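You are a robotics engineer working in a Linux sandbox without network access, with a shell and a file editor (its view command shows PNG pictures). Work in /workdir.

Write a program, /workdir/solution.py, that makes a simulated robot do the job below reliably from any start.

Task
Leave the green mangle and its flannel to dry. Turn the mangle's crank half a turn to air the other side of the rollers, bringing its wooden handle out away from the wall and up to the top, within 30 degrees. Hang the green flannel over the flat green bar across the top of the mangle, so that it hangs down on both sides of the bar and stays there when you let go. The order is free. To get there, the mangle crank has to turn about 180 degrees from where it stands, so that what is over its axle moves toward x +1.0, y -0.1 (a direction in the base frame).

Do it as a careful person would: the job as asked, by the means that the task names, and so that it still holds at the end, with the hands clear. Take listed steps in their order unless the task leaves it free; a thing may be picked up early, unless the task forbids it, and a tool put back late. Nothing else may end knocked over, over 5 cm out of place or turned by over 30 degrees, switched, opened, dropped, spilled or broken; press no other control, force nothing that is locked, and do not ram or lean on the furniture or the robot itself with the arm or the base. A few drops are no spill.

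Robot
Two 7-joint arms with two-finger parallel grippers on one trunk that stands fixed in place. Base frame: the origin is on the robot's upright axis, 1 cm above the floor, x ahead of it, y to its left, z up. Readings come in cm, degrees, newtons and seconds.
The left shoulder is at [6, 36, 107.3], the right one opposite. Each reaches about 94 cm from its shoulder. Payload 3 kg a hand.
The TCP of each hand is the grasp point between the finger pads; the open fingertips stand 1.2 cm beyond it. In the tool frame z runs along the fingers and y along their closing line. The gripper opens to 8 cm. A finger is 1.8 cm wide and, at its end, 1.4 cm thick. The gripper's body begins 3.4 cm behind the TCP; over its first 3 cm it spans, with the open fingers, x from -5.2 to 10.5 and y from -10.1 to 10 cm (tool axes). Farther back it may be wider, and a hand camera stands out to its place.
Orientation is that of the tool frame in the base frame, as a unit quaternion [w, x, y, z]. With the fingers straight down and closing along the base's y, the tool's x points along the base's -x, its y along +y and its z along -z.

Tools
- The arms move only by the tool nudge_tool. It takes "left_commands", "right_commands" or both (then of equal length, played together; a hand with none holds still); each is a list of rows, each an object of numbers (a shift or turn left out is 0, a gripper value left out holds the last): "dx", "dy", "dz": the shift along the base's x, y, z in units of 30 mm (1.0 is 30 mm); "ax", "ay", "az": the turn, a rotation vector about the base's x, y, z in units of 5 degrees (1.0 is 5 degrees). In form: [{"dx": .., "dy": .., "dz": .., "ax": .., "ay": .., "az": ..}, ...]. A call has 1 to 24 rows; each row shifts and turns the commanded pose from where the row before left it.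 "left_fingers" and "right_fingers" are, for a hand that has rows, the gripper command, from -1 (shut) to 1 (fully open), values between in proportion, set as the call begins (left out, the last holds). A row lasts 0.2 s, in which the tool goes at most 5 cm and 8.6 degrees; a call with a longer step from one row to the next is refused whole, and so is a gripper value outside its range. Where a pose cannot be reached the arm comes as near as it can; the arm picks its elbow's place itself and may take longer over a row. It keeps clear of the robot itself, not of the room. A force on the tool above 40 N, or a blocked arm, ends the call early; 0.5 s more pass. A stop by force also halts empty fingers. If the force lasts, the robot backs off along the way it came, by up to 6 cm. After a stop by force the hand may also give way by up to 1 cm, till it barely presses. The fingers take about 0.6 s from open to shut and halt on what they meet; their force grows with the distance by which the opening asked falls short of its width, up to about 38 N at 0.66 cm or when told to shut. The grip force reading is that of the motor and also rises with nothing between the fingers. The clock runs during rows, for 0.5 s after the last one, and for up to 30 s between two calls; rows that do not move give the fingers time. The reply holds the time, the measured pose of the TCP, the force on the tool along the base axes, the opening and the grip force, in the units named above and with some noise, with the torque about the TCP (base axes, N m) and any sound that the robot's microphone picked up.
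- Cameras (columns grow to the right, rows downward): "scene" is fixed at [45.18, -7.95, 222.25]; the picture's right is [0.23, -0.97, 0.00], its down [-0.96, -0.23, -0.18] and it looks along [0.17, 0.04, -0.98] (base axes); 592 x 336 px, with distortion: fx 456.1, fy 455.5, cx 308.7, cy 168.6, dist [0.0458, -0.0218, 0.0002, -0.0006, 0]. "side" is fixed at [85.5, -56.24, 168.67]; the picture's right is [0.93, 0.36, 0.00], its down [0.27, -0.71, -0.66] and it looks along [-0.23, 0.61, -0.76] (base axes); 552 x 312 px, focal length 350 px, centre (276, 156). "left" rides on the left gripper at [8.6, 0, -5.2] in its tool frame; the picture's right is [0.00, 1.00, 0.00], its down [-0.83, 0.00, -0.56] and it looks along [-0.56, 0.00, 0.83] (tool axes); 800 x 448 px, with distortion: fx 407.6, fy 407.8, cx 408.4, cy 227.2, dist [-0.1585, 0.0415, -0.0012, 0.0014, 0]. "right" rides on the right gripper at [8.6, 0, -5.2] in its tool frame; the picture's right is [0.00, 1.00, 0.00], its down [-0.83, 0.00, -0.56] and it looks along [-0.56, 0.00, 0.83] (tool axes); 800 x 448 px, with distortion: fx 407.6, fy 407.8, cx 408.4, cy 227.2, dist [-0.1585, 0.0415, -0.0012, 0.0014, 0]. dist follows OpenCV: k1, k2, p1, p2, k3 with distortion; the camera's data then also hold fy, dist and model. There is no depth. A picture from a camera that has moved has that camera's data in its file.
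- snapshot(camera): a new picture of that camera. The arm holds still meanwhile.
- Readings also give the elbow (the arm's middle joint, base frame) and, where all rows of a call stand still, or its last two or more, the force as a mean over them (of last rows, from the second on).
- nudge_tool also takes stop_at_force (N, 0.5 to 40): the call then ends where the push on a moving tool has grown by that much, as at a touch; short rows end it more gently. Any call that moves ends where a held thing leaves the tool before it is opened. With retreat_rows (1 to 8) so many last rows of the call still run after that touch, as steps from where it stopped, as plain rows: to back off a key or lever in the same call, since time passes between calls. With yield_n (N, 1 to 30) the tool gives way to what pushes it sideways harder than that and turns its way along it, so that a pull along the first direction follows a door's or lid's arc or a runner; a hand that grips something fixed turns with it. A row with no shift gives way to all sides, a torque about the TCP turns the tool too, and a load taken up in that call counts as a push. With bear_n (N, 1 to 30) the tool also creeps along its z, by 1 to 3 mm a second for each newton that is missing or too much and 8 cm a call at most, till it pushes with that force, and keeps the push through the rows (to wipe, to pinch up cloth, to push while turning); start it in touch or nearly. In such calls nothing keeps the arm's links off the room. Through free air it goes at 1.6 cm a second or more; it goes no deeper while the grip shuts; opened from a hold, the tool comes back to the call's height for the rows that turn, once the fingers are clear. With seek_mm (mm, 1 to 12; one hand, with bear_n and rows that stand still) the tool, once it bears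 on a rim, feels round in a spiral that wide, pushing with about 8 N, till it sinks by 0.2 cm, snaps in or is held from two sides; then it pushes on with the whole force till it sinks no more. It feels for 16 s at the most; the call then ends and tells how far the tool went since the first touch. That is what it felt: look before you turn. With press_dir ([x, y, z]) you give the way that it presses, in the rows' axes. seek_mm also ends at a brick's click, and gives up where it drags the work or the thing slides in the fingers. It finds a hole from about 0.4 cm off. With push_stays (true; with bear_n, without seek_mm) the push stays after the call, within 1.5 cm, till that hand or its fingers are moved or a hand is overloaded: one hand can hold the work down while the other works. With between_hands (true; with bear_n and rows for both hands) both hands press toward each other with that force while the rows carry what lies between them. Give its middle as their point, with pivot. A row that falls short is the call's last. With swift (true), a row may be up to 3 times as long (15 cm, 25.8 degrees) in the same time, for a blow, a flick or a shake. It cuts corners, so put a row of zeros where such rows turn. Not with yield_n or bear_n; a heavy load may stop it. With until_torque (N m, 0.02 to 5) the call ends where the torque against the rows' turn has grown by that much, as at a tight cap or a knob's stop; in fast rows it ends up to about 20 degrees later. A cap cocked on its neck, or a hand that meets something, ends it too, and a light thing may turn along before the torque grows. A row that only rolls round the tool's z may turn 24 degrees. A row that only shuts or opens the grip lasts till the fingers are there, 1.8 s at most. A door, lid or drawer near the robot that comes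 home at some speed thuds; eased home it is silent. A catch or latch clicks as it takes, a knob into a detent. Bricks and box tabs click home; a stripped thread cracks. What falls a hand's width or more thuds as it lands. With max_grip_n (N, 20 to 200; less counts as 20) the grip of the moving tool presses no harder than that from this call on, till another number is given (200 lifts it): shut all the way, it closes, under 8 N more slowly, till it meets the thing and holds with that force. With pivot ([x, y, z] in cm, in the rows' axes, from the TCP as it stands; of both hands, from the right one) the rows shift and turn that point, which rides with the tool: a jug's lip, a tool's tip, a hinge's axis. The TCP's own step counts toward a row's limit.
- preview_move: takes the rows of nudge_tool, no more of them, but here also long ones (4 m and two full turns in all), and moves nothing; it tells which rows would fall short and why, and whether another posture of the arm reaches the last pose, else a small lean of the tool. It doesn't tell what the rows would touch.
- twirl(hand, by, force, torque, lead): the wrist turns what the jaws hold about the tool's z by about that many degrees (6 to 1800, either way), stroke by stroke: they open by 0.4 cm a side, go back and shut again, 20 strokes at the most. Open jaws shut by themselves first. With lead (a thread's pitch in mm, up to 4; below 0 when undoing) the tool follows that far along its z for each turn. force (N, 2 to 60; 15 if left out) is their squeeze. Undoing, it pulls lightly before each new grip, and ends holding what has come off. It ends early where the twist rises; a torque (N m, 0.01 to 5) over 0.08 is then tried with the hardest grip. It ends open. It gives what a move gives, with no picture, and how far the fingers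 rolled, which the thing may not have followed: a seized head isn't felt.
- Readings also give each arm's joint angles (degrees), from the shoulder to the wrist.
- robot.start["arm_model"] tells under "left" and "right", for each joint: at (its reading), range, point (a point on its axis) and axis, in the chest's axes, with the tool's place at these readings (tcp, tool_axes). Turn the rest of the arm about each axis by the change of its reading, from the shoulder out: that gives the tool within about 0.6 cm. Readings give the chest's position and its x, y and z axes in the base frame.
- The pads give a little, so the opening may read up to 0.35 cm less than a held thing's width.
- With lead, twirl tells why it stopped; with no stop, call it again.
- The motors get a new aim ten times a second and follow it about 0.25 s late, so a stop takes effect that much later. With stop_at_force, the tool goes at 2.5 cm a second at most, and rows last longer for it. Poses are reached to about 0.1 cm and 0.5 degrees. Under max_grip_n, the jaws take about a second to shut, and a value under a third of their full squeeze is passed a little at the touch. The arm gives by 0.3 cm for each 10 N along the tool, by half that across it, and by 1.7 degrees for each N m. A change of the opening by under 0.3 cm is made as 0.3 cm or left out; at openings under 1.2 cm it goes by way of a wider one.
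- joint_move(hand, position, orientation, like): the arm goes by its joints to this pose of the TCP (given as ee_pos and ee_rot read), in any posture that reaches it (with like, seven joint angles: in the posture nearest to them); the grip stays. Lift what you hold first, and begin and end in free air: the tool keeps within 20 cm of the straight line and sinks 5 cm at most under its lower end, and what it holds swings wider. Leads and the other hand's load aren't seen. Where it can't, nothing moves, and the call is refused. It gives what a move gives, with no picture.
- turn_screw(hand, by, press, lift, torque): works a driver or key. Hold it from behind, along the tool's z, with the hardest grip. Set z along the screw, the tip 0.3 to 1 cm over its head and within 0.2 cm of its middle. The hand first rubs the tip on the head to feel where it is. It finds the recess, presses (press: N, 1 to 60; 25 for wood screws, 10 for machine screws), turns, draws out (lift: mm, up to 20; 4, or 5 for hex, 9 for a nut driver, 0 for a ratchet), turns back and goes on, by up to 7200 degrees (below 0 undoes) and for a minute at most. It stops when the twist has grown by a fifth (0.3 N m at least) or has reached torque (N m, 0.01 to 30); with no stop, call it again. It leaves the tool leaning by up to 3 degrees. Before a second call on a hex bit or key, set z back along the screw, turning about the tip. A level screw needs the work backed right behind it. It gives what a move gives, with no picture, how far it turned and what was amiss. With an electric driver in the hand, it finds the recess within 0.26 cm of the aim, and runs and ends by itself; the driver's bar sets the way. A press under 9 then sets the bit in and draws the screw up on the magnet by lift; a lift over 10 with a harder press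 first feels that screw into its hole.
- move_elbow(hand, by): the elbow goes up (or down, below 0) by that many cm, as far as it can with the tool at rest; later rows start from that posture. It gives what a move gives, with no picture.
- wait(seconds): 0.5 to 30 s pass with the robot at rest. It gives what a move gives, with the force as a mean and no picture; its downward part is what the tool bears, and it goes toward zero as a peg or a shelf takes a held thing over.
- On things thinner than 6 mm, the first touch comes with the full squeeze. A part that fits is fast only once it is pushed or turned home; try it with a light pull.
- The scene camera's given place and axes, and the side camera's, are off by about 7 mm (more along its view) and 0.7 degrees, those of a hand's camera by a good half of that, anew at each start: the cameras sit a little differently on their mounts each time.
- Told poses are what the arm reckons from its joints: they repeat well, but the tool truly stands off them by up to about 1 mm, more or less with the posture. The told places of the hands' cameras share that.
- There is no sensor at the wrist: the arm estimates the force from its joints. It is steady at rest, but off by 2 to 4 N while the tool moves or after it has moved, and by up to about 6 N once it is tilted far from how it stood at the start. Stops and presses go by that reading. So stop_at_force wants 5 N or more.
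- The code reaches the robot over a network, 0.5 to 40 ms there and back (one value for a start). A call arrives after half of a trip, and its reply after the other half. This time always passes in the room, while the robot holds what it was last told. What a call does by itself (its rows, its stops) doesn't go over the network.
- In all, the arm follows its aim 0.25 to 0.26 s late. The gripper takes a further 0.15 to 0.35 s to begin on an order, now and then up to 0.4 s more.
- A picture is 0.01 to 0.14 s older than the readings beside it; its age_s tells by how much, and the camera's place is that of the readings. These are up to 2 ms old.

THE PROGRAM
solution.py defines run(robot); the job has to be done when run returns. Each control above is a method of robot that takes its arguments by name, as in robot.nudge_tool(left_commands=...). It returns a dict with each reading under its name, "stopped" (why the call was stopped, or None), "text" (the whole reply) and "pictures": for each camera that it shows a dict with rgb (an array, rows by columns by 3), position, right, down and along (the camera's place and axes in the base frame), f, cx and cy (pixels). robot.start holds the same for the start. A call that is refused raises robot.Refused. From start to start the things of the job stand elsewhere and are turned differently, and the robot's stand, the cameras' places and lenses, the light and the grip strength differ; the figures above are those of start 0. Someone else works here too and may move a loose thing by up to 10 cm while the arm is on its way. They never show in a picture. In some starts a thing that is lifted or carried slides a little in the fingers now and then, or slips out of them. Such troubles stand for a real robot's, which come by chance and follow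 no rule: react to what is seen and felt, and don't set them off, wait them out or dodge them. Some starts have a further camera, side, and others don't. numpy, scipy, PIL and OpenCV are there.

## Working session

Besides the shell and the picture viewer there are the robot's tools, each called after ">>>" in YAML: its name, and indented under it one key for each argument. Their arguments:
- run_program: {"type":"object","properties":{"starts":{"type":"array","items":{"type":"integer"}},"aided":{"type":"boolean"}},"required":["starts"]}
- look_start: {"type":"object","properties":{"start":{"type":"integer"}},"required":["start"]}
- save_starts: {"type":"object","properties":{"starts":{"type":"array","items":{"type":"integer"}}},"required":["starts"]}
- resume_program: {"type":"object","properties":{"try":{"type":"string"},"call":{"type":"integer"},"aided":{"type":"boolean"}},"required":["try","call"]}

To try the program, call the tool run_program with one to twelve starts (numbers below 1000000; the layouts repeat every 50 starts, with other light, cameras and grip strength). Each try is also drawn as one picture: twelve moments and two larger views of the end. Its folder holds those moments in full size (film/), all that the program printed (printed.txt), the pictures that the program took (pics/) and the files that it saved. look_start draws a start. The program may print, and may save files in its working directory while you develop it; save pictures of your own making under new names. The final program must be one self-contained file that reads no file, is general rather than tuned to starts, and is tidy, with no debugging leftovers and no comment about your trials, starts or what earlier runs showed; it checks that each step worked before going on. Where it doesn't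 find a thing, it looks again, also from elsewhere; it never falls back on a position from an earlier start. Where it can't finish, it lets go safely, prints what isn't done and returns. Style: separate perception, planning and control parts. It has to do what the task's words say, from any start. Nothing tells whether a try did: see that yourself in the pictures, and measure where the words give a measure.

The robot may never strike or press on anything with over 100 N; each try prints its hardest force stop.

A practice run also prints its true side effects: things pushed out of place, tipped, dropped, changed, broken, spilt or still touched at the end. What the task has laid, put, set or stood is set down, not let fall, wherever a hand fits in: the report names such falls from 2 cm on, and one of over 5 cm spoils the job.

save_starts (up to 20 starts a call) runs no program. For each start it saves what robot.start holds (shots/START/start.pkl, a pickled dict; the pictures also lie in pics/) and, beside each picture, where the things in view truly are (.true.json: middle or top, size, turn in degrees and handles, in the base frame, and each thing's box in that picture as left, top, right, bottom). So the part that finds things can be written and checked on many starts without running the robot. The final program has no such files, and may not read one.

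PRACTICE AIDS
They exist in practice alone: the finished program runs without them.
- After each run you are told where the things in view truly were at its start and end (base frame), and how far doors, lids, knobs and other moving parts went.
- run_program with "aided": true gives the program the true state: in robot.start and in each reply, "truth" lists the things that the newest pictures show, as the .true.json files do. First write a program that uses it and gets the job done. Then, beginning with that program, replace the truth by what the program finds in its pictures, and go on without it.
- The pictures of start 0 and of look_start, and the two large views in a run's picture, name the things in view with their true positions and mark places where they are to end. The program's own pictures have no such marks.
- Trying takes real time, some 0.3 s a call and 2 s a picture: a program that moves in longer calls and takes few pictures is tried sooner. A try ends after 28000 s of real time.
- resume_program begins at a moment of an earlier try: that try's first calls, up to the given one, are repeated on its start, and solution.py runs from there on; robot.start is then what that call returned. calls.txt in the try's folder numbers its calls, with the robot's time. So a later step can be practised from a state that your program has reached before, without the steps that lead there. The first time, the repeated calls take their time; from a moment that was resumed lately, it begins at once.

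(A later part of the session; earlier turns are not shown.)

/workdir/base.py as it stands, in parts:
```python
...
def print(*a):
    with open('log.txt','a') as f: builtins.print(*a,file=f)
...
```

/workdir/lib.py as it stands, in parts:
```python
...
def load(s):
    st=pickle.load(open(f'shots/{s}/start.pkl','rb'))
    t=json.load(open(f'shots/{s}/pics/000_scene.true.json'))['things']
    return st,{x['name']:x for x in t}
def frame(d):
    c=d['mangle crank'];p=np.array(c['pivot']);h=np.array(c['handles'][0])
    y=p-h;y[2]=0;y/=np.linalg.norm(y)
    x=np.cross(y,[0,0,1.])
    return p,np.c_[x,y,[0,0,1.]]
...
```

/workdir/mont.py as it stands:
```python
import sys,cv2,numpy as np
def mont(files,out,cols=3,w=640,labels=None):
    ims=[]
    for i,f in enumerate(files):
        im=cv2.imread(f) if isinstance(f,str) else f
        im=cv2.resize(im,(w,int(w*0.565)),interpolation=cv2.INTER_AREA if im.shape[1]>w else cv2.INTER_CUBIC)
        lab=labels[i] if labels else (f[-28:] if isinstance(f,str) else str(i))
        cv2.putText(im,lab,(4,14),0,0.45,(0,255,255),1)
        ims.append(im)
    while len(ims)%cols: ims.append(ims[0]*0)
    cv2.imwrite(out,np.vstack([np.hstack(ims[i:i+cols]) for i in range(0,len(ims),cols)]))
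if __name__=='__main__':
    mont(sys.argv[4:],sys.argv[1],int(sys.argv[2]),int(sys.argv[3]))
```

>>> look_start:
  start: 102

```text
time: 0.0
left_ee_pos: [39.17, 54.87, 132.8]
left_ee_rot: [-0.001, 0.0, 1.0, 0.0]
left_contact_force: [0.0, 0.0, 0.0]
left_wrist_torque: [0.0, 0.0, 0.0]
left_grip_width: 8.0
left_finger_force: 0.1
left_joint angles: [-20.1, -27.5, -6.5, 108.0, -3.1, 99.5, -26.4]
left_elbow: [-1.2, 34.4, 139.11]
right_ee_pos: [48.43, 2.91, 127.82]
right_ee_rot: [0.0, 0.0, 1.0, 0.0]
right_contact_force: [0.0, 0.0, 0.0]
right_wrist_torque: [0.0, 0.0, 0.0]
right_grip_width: 8.0
right_finger_force: 0.0
right_joint angles: [37.9, 4.9, 4.9, 81.9, -0.4, 93.2, 42.8]
right_elbow: [14.08, -28.81, 138.09]
chest position: [0.02, -0.01, 107.3]
chest axes: [[1.0, 0.0, 0.0], [0.0, 1.0, 0.0], [0.0, 0.0, 1.0]]
pictures: runs/011_start102/pics/000_scene.png, runs/011_start102/pics/000_right.png, runs/011_start102/pics/000_left.png, runs/011_start102/pics/000_side.png
```

>>> save_starts:
  starts: [102,52,152,202,50,51,53,54,55,56,57,58,59,60,61,62,63,64,65,66]

```text
shots/102: start.pkl, pics/000_scene.true.json, pics/000_right.true.json, pics/000_left.true.json, pics/000_side.true.json
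shots/52: start.pkl, pics/000_scene.true.json, pics/000_right.true.json, pics/000_left.true.json, pics/000_side.true.json
shots/152: start.pkl, pics/000_scene.true.json, pics/000_right.true.json, pics/000_left.true.json, pics/000_side.true.json
shots/202: start.pkl, pics/000_scene.true.json, pics/000_right.true.json, pics/000_left.true.json, pics/000_side.true.json
shots/50: start.pkl, pics/000_scene.true.json, pics/000_right.true.json, pics/000_left.true.json, pics/000_side.true.json
shots/51: start.pkl, pics/000_scene.true.json, pics/000_right.true.json, pics/000_left.true.json, pics/000_side.true.json
shots/53: start.pkl, pics/000_scene.true.json, pics/000_right.true.json, pics/000_left.true.json, pics/000_side.true.json
shots/54: start.pkl, pics/000_scene.true.json, pics/000_right.true.json, pics/000_left.true.json, pics/000_side.true.json
shots/55: start.pkl, pics/000_scene.true.json, pics/000_right.true.json, pics/000_left.true.json, pics/000_side.true.json
shots/56: start.pkl, pics/000_scene.true.json, pics/000_right.true.json, pics/000_left.true.json, pics/000_side.true.json
shots/57: start.pkl, pics/000_scene.true.json, pics/000_right.true.json, pics/000_left.true.json, pics/000_side.true.json
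shots/58: start.pkl, pics/000_scene.true.json, pics/000_right.true.json, pics/000_left.true.json, pics/000_side.true.json
shots/59: start.pkl, pics/000_scene.true.json, pics/000_right.true.json, pics/000_left.true.json, pics/000_side.true.json
shots/60: start.pkl, pics/000_scene.true.json, pics/000_right.true.json, pics/000_left.true.json, pics/000_side.true.json
shots/61: start.pkl, pics/000_scene.true.json, pics/000_right.true.json, pics/000_left.true.json, pics/000_side.true.json
shots/62: start.pkl, pics/000_scene.true.json, pics/000_right.true.json, pics/000_left.true.json, pics/000_side.true.json
shots/63: start.pkl, pics/000_scene.true.json, pics/000_right.true.json, pics/000_left.true.json, pics/000_side.true.json
shots/64: start.pkl, pics/000_scene.true.json, pics/000_right.true.json, pics/000_left.true.json, pics/000_side.true.json
shots/65: start.pkl, pics/000_scene.true.json, pics/000_right.true.json, pics/000_left.true.json, pics/000_side.true.json
shots/66: start.pkl, pics/000_scene.true.json, pics/000_right.true.json, pics/000_left.true.json, pics/000_side.true.json
```

```bash
cd /workdir && cat > tab.py <<'EOF'
from lib import *
import sys,os
for s in map(int,sys.argv[1:]):
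    try: st,d=load(s);p,R=frame(d)
    except Exception as e: print(s,'??',e);continue
    c=np.array(st['chest position']);I=lambda v:np.round(v).astype(int).tolist()
    print(s,I(p),I(np.degrees(np.arctan2(R[1,0],R[0,0]))),'sh',I((c+[6,36,0]-p)@R),I((c+[6,-36,0]-p)@R),'tcp',I((np.array(st['left_ee_pos'])-p)@R),I((np.array(st['right_ee_pos'])-p)@R),I((np.array(d['green flannel']['centre'])-p)@R))
EOF
python3 tab.py 2 102 52 152 202 50 51 $(seq 53 66); python3 mont.py v/m.png 2 800 runs/011_start102/pics/*.png
```

```text
2 [70, 22, 90] 7 sh [-62, 21, 17] [-70, -50, 17] tcp [-21, 12, 40] [-27, -32, 43] [-16, 0, 3]
102 [34, 65, 88] 52 sh [-40, 4, 19] [-97, -41, 19] tcp [-5, -11, 45] [-40, -50, 40] [-16, 0, 3]
52 [70, 22, 90] 7 sh [-62, 21, 18] [-70, -50, 18] tcp [-14, 6, 38] [-20, -35, 35] [-16, 0, 3]
152 [70, 22, 90] 7 sh [-62, 21, 18] [-70, -50, 18] tcp [-19, 12, 42] [-24, -34, 41] [-16, 0, 3]
202 [34, 65, 89] 52 sh [-40, 4, 18] [-97, -41, 18] tcp [-4, -12, 36] [-41, -41, 41] [-16, 0, 3]
50 [80, 7, 89] -5 sh [-76, 23, 19] [-71, -49, 19] tcp [-35, 6, 43] [-32, -41, 44] [-16, 0, 3]
51 [75, 13, 90] -1 sh [-69, 22, 17] [-68, -50, 17] tcp [-29, 3, 44] [-29, -30, 43] [-16, 0, 3]
53 [73, 12, 88] 0 sh [-66, 25, 19] [-67, -47, 19] tcp [-27, 4, 45] [-18, -40, 39] [-16, 0, 3]
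54 [78, 18, 89] 4 sh [-71, 23, 19] [-76, -49, 19] tcp [-22, 15, 44] [-29, -32, 45] [-16, 0, 3]
55 [79, 14, 89] 5 sh [-71, 28, 18] [-76, -44, 18] tcp [-29, 3, 34] [-35, -35, 39] [-16, 0, 3]
56 [72, 17, 90] 4 sh [-65, 23, 17] [-69, -49, 17] tcp [-18, 3, 43] [-17, -40, 44] [-16, 0, 3]
57 [72, 8, 90] -3 sh [-68, 25, 18] [-64, -47, 18] tcp [-26, 4, 41] [-12, -35, 40] [-16, 0, 3]
58 [78, 11, 88] -1 sh [-72, 24, 19] [-71, -48, 19] tcp [-21, 3, 41] [-32, -28, 44] [-16, 0, 3]
59 [73, 21, 90] 5 sh [-66, 20, 18] [-72, -52, 18] tcp [-26, 2, 41] [-29, -31, 42] [-16, 0, 3]
60 [73, 21, 89] 6 sh [-65, 22, 18] [-72, -50, 18] tcp [-18, 14, 41] [-26, -39, 37] [-16, 0, 3]
61 [73, 17, 89] 3 sh [-66, 23, 18] [-70, -49, 18] tcp [-22, 5, 37] [-16, -43, 40] [-16, 0, 3]
62 [71, 11, 88] -3 sh [-66, 21, 19] [-62, -51, 19] tcp [-12, 12, 37] [-7, -45, 38] [-16, 0, 3]
63 [75, 16, 88] 2 sh [-69, 22, 19] [-71, -50, 19] tcp [-19, 15, 41] [-13, -44, 36] [-16, 0, 3]
64 [70, 10, 89] 0 sh [-64, 26, 19] [-65, -46, 19] tcp [-7, 17, 37] [-12, -36, 39] [-16, 0, 3]
65 [74, 18, 88] 2 sh [-67, 20, 19] [-69, -52, 19] tcp [-29, 0, 42] [-26, -33, 35] [-16, 0, 3]
66 [70, 24, 90] 6 sh [-62, 18, 18] [-70, -53, 18] tcp [-22, 7, 37] [-23, -36, 41] [-16, 0, 3]
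```

View /workdir/v/m.png

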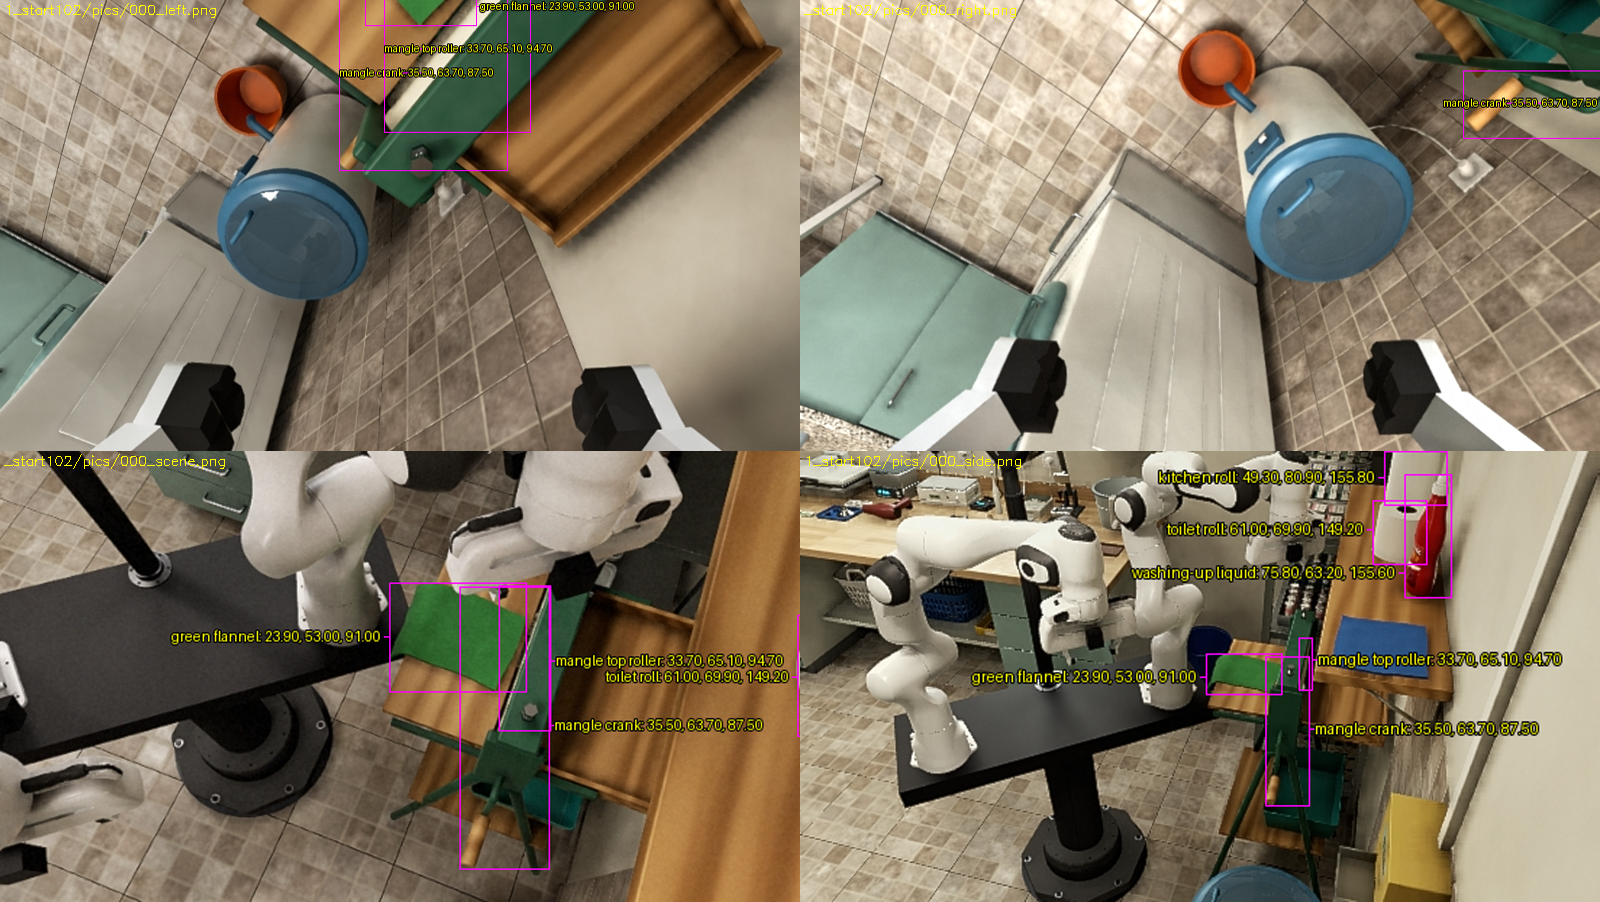

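>>> save_starts:
  starts: [47,48,49,67,68,69,70,71,72,73,74,75,76,77,78,79,80,81,82,83]

```text
shots/47: start.pkl, pics/000_scene.true.json, pics/000_right.true.json, pics/000_left.true.json, pics/000_side.true.json
shots/48: start.pkl, pics/000_scene.true.json, pics/000_right.true.json, pics/000_left.true.json, pics/000_side.true.json
shots/49: start.pkl, pics/000_scene.true.json, pics/000_right.true.json, pics/000_left.true.json, pics/000_side.true.json
shots/67: start.pkl, pics/000_scene.true.json, pics/000_right.true.json, pics/000_left.true.json, pics/000_side.true.json
shots/68: start.pkl, pics/000_scene.true.json, pics/000_right.true.json, pics/000_left.true.json, pics/000_side.true.json
shots/69: start.pkl, pics/000_scene.true.json, pics/000_right.true.json, pics/000_left.true.json, pics/000_side.true.json
shots/70: start.pkl, pics/000_scene.true.json, pics/000_right.true.json, pics/000_left.true.json, pics/000_side.true.json
shots/71: start.pkl, pics/000_scene.true.json, pics/000_right.true.json, pics/000_left.true.json, pics/000_side.true.json
shots/72: start.pkl, pics/000_scene.true.json, pics/000_right.true.json, pics/000_left.true.json, pics/000_side.true.json
shots/73: start.pkl, pics/000_scene.true.json, pics/000_right.true.json, pics/000_left.true.json, pics/000_side.true.json
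shots/74: start.pkl, pics/000_scene.true.json, pics/000_right.true.json, pics/000_left.true.json, pics/000_side.true.json
shots/75: start.pkl, pics/000_scene.true.json, pics/000_right.true.json, pics/000_left.true.json, pics/000_side.true.json
shots/76: start.pkl, pics/000_scene.true.json, pics/000_right.true.json, pics/000_left.true.json, pics/000_side.true.json
shots/77: start.pkl, pics/000_scene.true.json, pics/000_right.true.json, pics/000_left.true.json, pics/000_side.true.json
shots/78: start.pkl, pics/000_scene.true.json, pics/000_right.true.json, pics/000_left.true.json, pics/000_side.true.json
shots/79: start.pkl, pics/000_scene.true.json, pics/000_right.true.json, pics/000_left.true.json, pics/000_side.true.json
shots/80: start.pkl, pics/000_scene.true.json, pics/000_right.true.json, pics/000_left.true.json, pics/000_side.true.json
shots/81: start.pkl, pics/000_scene.true.json, pics/000_right.true.json, pics/000_left.true.json, pics/000_side.true.json
shots/82: start.pkl, pics/000_scene.true.json, pics/000_right.true.json, pics/000_left.true.json, pics/000_side.true.json
shots/83: start.pkl, pics/000_scene.true.json, pics/000_right.true.json, pics/000_left.true.json, pics/000_side.true.json
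```

>>> save_starts:
  starts: [84,85,86,87,88,89,100,103,104,105,106,107,115,116,117,118,119,120,121,122]

```text
shots/84: start.pkl, pics/000_scene.true.json, pics/000_right.true.json, pics/000_left.true.json, pics/000_side.true.json
shots/85: start.pkl, pics/000_scene.true.json, pics/000_right.true.json, pics/000_left.true.json, pics/000_side.true.json
shots/86: start.pkl, pics/000_scene.true.json, pics/000_right.true.json, pics/000_left.true.json, pics/000_side.true.json
shots/87: start.pkl, pics/000_scene.true.json, pics/000_right.true.json, pics/000_left.true.json, pics/000_side.true.json
shots/88: start.pkl, pics/000_scene.true.json, pics/000_right.true.json, pics/000_left.true.json, pics/000_side.true.json
shots/89: start.pkl, pics/000_scene.true.json, pics/000_right.true.json, pics/000_left.true.json, pics/000_side.true.json
shots/100: start.pkl, pics/000_scene.true.json, pics/000_right.true.json, pics/000_left.true.json, pics/000_side.true.json
shots/103: start.pkl, pics/000_scene.true.json, pics/000_right.true.json, pics/000_left.true.json, pics/000_side.true.json
shots/104: start.pkl, pics/000_scene.true.json, pics/000_right.true.json, pics/000_left.true.json, pics/000_side.true.json
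shots/105: start.pkl, pics/000_scene.true.json, pics/000_right.true.json, pics/000_left.true.json, pics/000_side.true.json
shots/106: start.pkl, pics/000_scene.true.json, pics/000_right.true.json, pics/000_left.true.json, pics/000_side.true.json
shots/107: start.pkl, pics/000_scene.true.json, pics/000_right.true.json, pics/000_left.true.json, pics/000_side.true.json
shots/115: start.pkl, pics/000_scene.true.json, pics/000_right.true.json, pics/000_left.true.json, pics/000_side.true.json
shots/116: start.pkl, pics/000_scene.true.json, pics/000_right.true.json, pics/000_left.true.json, pics/000_side.true.json
shots/117: start.pkl, pics/000_scene.true.json, pics/000_right.true.json, pics/000_left.true.json, pics/000_side.true.json
shots/118: start.pkl, pics/000_scene.true.json, pics/000_right.true.json, pics/000_left.true.json, pics/000_side.true.json
shots/119: start.pkl, pics/000_scene.true.json, pics/000_right.true.json, pics/000_left.true.json, pics/000_side.true.json
shots/120: start.pkl, pics/000_scene.true.json, pics/000_right.true.json, pics/000_left.true.json, pics/000_side.true.json
shots/121: start.pkl, pics/000_scene.true.json, pics/000_right.true.json, pics/000_left.true.json, pics/000_side.true.json
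shots/122: start.pkl, pics/000_scene.true.json, pics/000_right.true.json, pics/000_left.true.json, pics/000_side.true.json
```

>>> save_starts:
  starts: [123,124,125,126,128,129,130,131,132,133,134,135,136,137,138,139,166,216,252,302]

```text
shots/123: start.pkl, pics/000_scene.true.json, pics/000_right.true.json, pics/000_left.true.json, pics/000_side.true.json
shots/124: start.pkl, pics/000_scene.true.json, pics/000_right.true.json, pics/000_left.true.json, pics/000_side.true.json
shots/125: start.pkl, pics/000_scene.true.json, pics/000_right.true.json, pics/000_left.true.json, pics/000_side.true.json
shots/126: start.pkl, pics/000_scene.true.json, pics/000_right.true.json, pics/000_left.true.json, pics/000_side.true.json
shots/128: start.pkl, pics/000_scene.true.json, pics/000_right.true.json, pics/000_left.true.json, pics/000_side.true.json
shots/129: start.pkl, pics/000_scene.true.json, pics/000_right.true.json, pics/000_left.true.json, pics/000_side.true.json
shots/130: start.pkl, pics/000_scene.true.json, pics/000_right.true.json, pics/000_left.true.json, pics/000_side.true.json
shots/131: start.pkl, pics/000_scene.true.json, pics/000_right.true.json, pics/000_left.true.json, pics/000_side.true.json
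shots/132: start.pkl, pics/000_scene.true.json, pics/000_right.true.json, pics/000_left.true.json, pics/000_side.true.json
shots/133: start.pkl, pics/000_scene.true.json, pics/000_right.true.json, pics/000_left.true.json, pics/000_side.true.json
shots/134: start.pkl, pics/000_scene.true.json, pics/000_right.true.json, pics/000_left.true.json, pics/000_side.true.json
shots/135: start.pkl, pics/000_scene.true.json, pics/000_right.true.json, pics/000_left.true.json, pics/000_side.true.json
shots/136: start.pkl, pics/000_scene.true.json, pics/000_right.true.json, pics/000_left.true.json, pics/000_side.true.json
shots/137: start.pkl, pics/000_scene.true.json, pics/000_right.true.json, pics/000_left.true.json, pics/000_side.true.json
shots/138: start.pkl, pics/000_scene.true.json, pics/000_right.true.json, pics/000_left.true.json, pics/000_side.true.json
shots/139: start.pkl, pics/000_scene.true.json, pics/000_right.true.json, pics/000_left.true.json, pics/000_side.true.json
shots/166: start.pkl, pics/000_scene.true.json, pics/000_right.true.json, pics/000_left.true.json, pics/000_side.true.json
shots/216: start.pkl, pics/000_scene.true.json, pics/000_right.true.json, pics/000_left.true.json, pics/000_side.true.json
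shots/252: start.pkl, pics/000_scene.true.json, pics/000_right.true.json, pics/000_left.true.json, pics/000_side.true.json
shots/302: start.pkl, pics/000_scene.true.json, pics/000_right.true.json, pics/000_left.true.json, pics/000_side.true.json
```

```bash
cd /workdir && cat > tab2.py <<'EOF'
from lib import *
import os
T={}
for s in sorted(map(int,os.listdir('shots'))):
    try: st,d=load(s);p,R=frame(d)
    except Exception as e: print(s,'??',e);continue
    T.setdefault(s%50,[]).append((s,p,np.degrees(np.arctan2(R[1,0],R[0,0]))))
for k in sorted(T):
    print(k,T[k][0][1][:2].round().astype(int),' '.join(f"{s}:{p[2]:.1f}"+(f"*{y:.0f}*" if abs(y)>12 else '') for s,p,y in T[k]))
EOF
python3 tab2.py
```

```text
0 [80  7] 0:88.0 50:88.7 100:89.9
1 [75 13] 1:88.4 51:90.0
2 [70 22] 2:90.0 52:89.5 102:88.3*52* 152:89.7 202:89.0*52* 252:88.7*52* 302:90.0
3 [73 12] 3:89.4 53:88.1 103:88.6
4 [78 18] 4:88.1 54:88.7 104:89.8
5 [79 14] 5:89.8 55:88.8 105:89.9
6 [72 17] 6:89.8 56:90.0 106:88.5
7 [72  8] 7:88.3 57:89.7 107:88.6
8 [78 11] 8:89.6 58:88.3
9 [73 21] 9:89.2 59:89.5
10 [73 21] 10:89.4 60:89.1
11 [73 17] 11:89.0 61:88.9
12 [71 11] 12:89.0 62:88.4
13 [75 16] 13:89.3 63:88.4
14 [70 10] 14:88.8 64:88.6
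15 [74 18] 15:90.0 65:88.4 115:88.3
16 [70 24] 16:89.6 66:89.8 116:89.2 166:89.2 216:89.1
17 [76 17] 17:89.3 67:88.2 117:89.1
18 [77 14] 18:88.6 68:89.1 118:89.6
19 [79 14] 19:88.6 69:88.8 119:88.3
20 [75 13] 20:89.0 70:88.9 120:89.2
21 [75 21] 21:89.3 71:89.8 121:88.8
22 [77  5] 22:88.1 72:89.8 122:88.5
23 [79  2] 23:88.0 73:89.0 123:89.7
24 [76 18] 24:89.6 74:88.5 124:88.2
25 [75  3] 25:89.2 75:88.9 125:89.2
26 [73 22] 26:89.0 76:88.4 126:88.8
27 [74 -1] 27:88.8 77:88.5
28 [74  0] 28:88.1 78:88.4 128:88.4
29 [81  6] 29:89.7 79:88.8 129:89.8
30 [76 10] 30:88.1 80:88.1 130:89.3
31 [74 20] 31:89.2 81:89.9 131:89.0
32 [77 20] 32:88.5 82:89.5 132:88.0
33 [72 12] 33:88.1 83:89.4 133:89.2
34 [78 20] 34:89.7 84:89.6 134:89.8
35 [72 22] 35:88.4 85:89.3 135:88.4
36 [73 14] 36:89.1 86:89.6 136:88.8
37 [75 22] 37:88.0 87:89.3 137:88.4
38 [75 14] 38:89.7 88:88.0 138:89.8
39 [76 20] 39:89.1 89:89.3 139:89.9
47 [72 10] 47:88.5
48 [74 18] 48:89.5
49 [80  9] 49:89.7
```

```bash
cd /workdir && sed -n '/^def run/,$p' runs/007_start3/solution.py; ls runs/007_start3/pics/*.png | tr '\n' ' '; python3 mont.py v/m.png 4 480 $(ls runs/007_start3/pics/*.png | grep -v 000_ | head -12)
```

```text
def run(robot):
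    b=B(robot);b.truth(robot.start)
    b.go('right',[look([-12,-42,28],[-6,0,12],[0,0,-1])])
    for roll,op,f,x,y in [(-90,1,4,-17,0),(-90,1,8,-17,0),(-90,1,15,-17,0),(-90,.4,8,-18,0),(-90,0,8,-19,0),(0,1,4,-18,0),(0,1,8,-18,0),(0,.3,8,-18,0),(0,1,4,-18,6),(0,.3,4,-18,6)]:
        Q=tool(0,roll);print('====',roll,op,f,x,y)
        b.go('left',[([x,y,10],Q),([x,y,5.5],Q)],fingers=op)
        b.go('left',[([x,y,3],Q)],step=.3,stop_at_force=5)
        b.go('left',[],fingers=-1,hold=4,bear_n=f)
        b.go('left',[([x,y,8],Q)],step=1,tag='LIFT')
        b.snap('left','right')
        b.go('left',[([x,y,4.5],Q)],step=1)
        b.go('left',[],fingers=op,hold=1)
        b.go('left',[([x,y,10],Q)],step=2)
        b.snap('left')
runs/007_start3/pics/000_left.png runs/007_start3/pics/000_right.png runs/007_start3/pics/000_scene.png runs/007_start3/pics/000_side.png runs/007_start3/pics/008_left.png runs/007_start3/pics/009_right.png runs/007_start3/pics/014_left.png runs/007_start3/pics/020_left.png runs/007_start3/pics/021_right.png runs/007_start3/pics/026_left.png runs/007_start3/pics/032_left.png runs/007_start3/pics/033_right.png runs/007_start3/pics/038_left.png runs/007_start3/pics/044_left.png runs/007_start3/pics/045_right.png runs/007_start3/pics/050_left.png runs/007_start3/pics/056_left.png runs/007_start3/pics/057_right.png runs/007_start3/pics/062_left.png runs/007_start3/pics/068_left.png runs/007_start3/pics/069_right.png runs/007_start3/pics/074_left.png runs/007_start3/pics/081_left.png runs/007_start3/pics/082_right.png runs/007_start3/pics/087_left.png runs/007_start3/pics/093_left.png runs/007_start3/pics/094_right.png runs/007_start3/pics/098_left.png runs/007_start3/pics/105_left.png runs/007_start3/pics/106_right.png runs/007_start3/pics/110_left.png runs/007_start3/pics/116_left.png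 runs/007_start3/pics/117_right.png runs/007_start3/pics/122_left.png 
```

View /workdir/v/m.png

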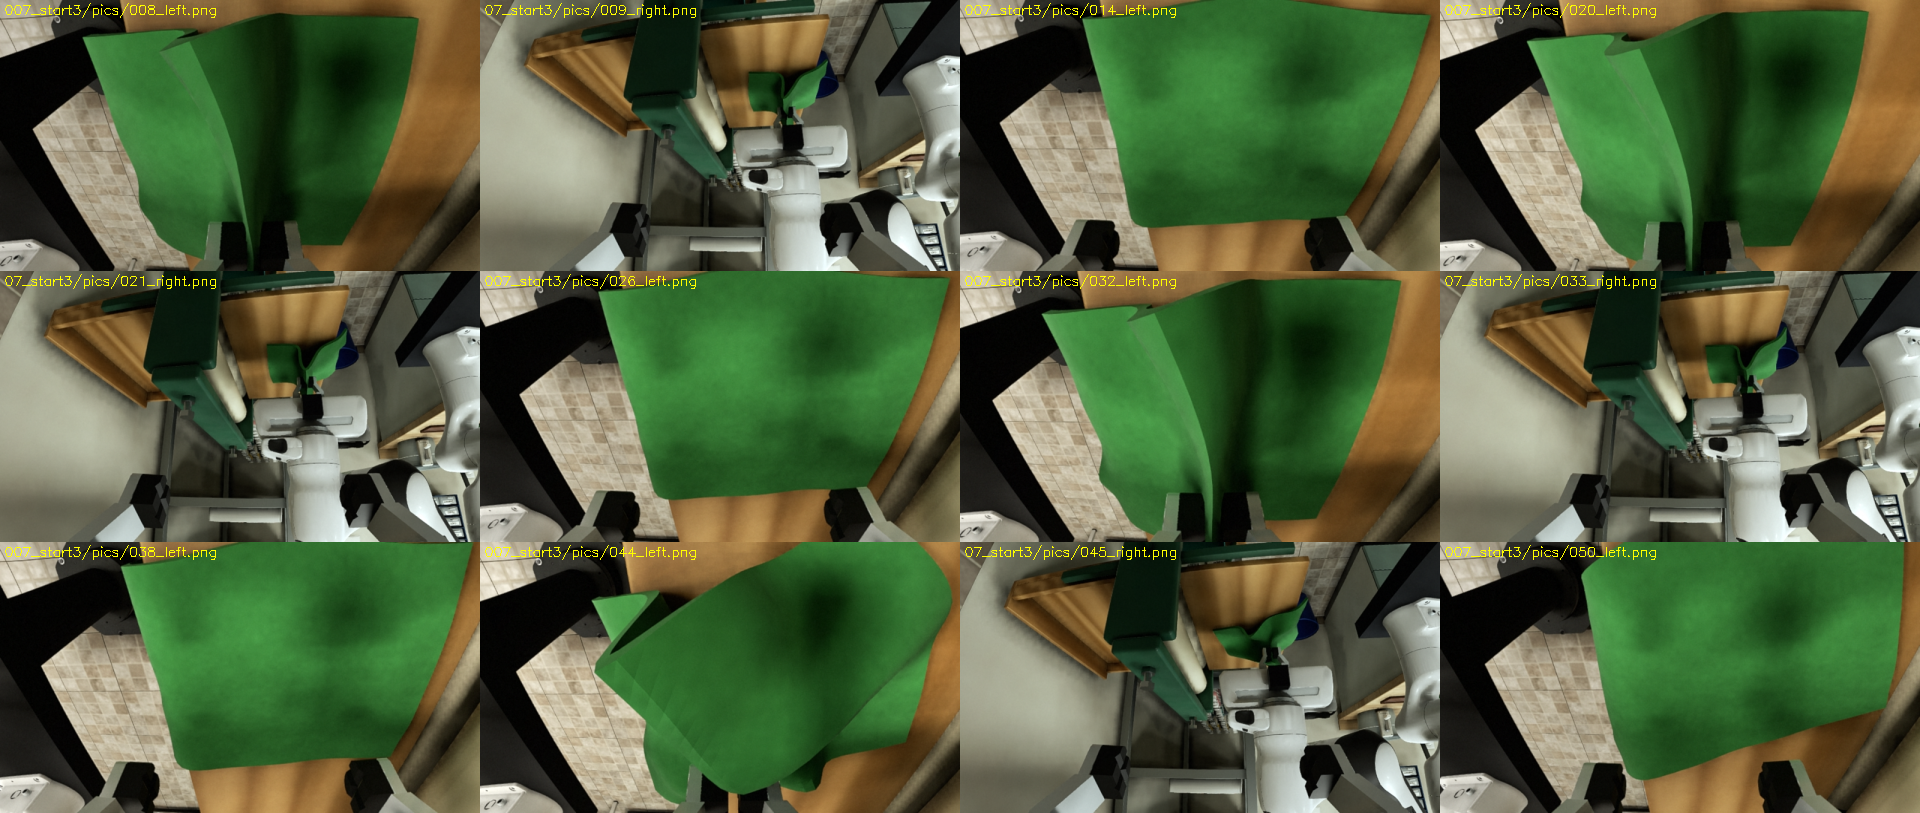

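```bash
cd /workdir && python3 - <<'EOF'
from lib import *
import glob
np.set_printoptions(precision=1,suppress=True,linewidth=200)
seen={}
for s in (102,202,252,2):
    st,d=load(s);p,R=frame(d)
    for f in glob.glob(f'shots/{s}/pics/*.true.json'):
        for x in json.load(open(f))['things']:
            c=(np.array(x.get('centre',x.get('top',[0,0,0])))-p)@R
            if x['name'] in seen or np.linalg.norm(c[:2])>95: continue
            seen[x['name']]=1
            print(x['name'],c,x.get('size',''),[( (np.array(h)-p)@R) for h in x.get('handles',[])][:1],(np.array(x['pivot'])-p)@R if 'pivot' in x else '')
for s in (102,202,252):
    st,d=load(s);print(st['left_joint angles'],st['right_joint angles'],list(st['pictures']))
EOF
python3 tab.py 252; python3 mont.py v/m.png 3 620 shots/{202,252}/pics/000_{left,right,scene}.png
```

```text
mangle crank [ 0.  -2.3 -0.8]  [array([  0., -30., -14.])] [0. 0. 0.]
green flannel [-15.6   0.2   2.7]  [] 
toilet roll [ 20.7 -18.5  60.9] [11.2, 11.2, 9.8] [] 
kitchen roll [22.1 -2.5 67.5] [11.2, 11.2, 23.0] [] 
mangle top roller [0.  0.  6.4]  [] [0.  0.  6.4]
washing-up liquid [ 24.6 -34.2  67.3] [7.8, 5.0, 22.5] [] 
cotton pads pack [-7.3 45.5 34.7] [6.0, 4.5, 2.2] [] 
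cotton pads crate [ 1.  50.  33.2] [20.0, 24.0, 4.5] [] 
[-20.1, -27.5, -6.5, 108.0, -3.1, 99.5, -26.4] [37.9, 4.9, 4.9, 81.9, -0.4, 93.2, 42.8] ['scene', 'right', 'left', 'side']
[-23.7, -29.1, -3.7, 121.6, -1.9, 87.4, -26.9] [46.4, 2.0, 5.6, 82.2, -0.2, 95.8, 51.9] ['scene', 'right', 'left', 'side']
[-10.9, -35.8, -4.3, 126.5, -2.5, 89.3, -14.2] [36.1, 1.5, 4.7, 87.1, -0.1, 91.4, 40.8] ['scene', 'right', 'left', 'side']
252 [34, 65, 89] 52 sh [-40, 4, 19] [-97, -41, 19] tcp [-11, -17, 36] [-42, -52, 38] [-16, 0, 3]
```

View /workdir/v/m.png

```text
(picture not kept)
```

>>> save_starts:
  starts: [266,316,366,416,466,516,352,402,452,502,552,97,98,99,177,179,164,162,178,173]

```text
shots/266: start.pkl, pics/000_scene.true.json, pics/000_right.true.json, pics/000_left.true.json, pics/000_side.true.json
shots/316: start.pkl, pics/000_scene.true.json, pics/000_right.true.json, pics/000_left.true.json, pics/000_side.true.json
shots/366: start.pkl, pics/000_scene.true.json, pics/000_right.true.json, pics/000_left.true.json, pics/000_side.true.json
shots/416: start.pkl, pics/000_scene.true.json, pics/000_right.true.json, pics/000_left.true.json, pics/000_side.true.json
shots/466: start.pkl, pics/000_scene.true.json, pics/000_right.true.json, pics/000_left.true.json, pics/000_side.true.json
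shots/516: start.pkl, pics/000_scene.true.json, pics/000_right.true.json, pics/000_left.true.json, pics/000_side.true.json
shots/352: start.pkl, pics/000_scene.true.json, pics/000_right.true.json, pics/000_left.true.json, pics/000_side.true.json
shots/402: start.pkl, pics/000_scene.true.json, pics/000_right.true.json, pics/000_left.true.json, pics/000_side.true.json
shots/452: start.pkl, pics/000_scene.true.json, pics/000_right.true.json, pics/000_left.true.json, pics/000_side.true.json
shots/502: start.pkl, pics/000_scene.true.json, pics/000_right.true.json, pics/000_left.true.json, pics/000_side.true.json
shots/552: start.pkl, pics/000_scene.true.json, pics/000_right.true.json, pics/000_left.true.json, pics/000_side.true.json
shots/97: start.pkl, pics/000_scene.true.json, pics/000_right.true.json, pics/000_left.true.json, pics/000_side.true.json
shots/98: start.pkl, pics/000_scene.true.json, pics/000_right.true.json, pics/000_left.true.json, pics/000_side.true.json
shots/99: start.pkl, pics/000_scene.true.json, pics/000_right.true.json, pics/000_left.true.json, pics/000_side.true.json
shots/177: start.pkl, pics/000_scene.true.json, pics/000_right.true.json, pics/000_left.true.json, pics/000_side.true.json
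shots/179: start.pkl, pics/000_scene.true.json, pics/000_right.true.json, pics/000_left.true.json, pics/000_side.true.json
shots/164: start.pkl, pics/000_scene.true.json, pics/000_right.true.json, pics/000_left.true.json, pics/000_side.true.json
shots/162: start.pkl, pics/000_scene.true.json, pics/000_right.true.json, pics/000_left.true.json, pics/000_side.true.json
shots/178: start.pkl, pics/000_scene.true.json, pics/000_right.true.json, pics/000_left.true.json, pics/000_side.true.json
shots/173: start.pkl, pics/000_scene.true.json, pics/000_right.true.json, pics/000_left.true.json, pics/000_side.true.json
```

```bash
cd /workdir && python3 tab2.py | grep -E "^(2|16|47|48|49|27|29|14|12|28|23) "
```

```text
2 [70 22] 2:90.0 52:89.5 102:88.3*52* 152:89.7 202:89.0*52* 252:88.7*52* 302:90.0 352:88.2*52* 402:88.4*52* 452:88.3*52* 502:90.0 552:88.1*52*
12 [71 11] 12:89.0 62:88.4 162:89.5
14 [70 10] 14:88.8 64:88.6 164:88.2
16 [70 24] 16:89.6 66:89.8 116:89.2 166:89.2 216:89.1 266:88.2 316:88.3 366:88.6 416:88.9 466:89.0 516:88.2
23 [79  2] 23:88.0 73:89.0 123:89.7 173:89.2
27 [74 -1] 27:88.8 77:88.5 177:88.0
28 [74  0] 28:88.1 78:88.4 128:88.4 178:89.3
29 [81  6] 29:89.7 79:88.8 129:89.8 179:89.2
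47 [72 10] 47:88.5 97:88.0
48 [74 18] 48:89.5 98:88.1
49 [80  9] 49:89.7 99:88.7
```

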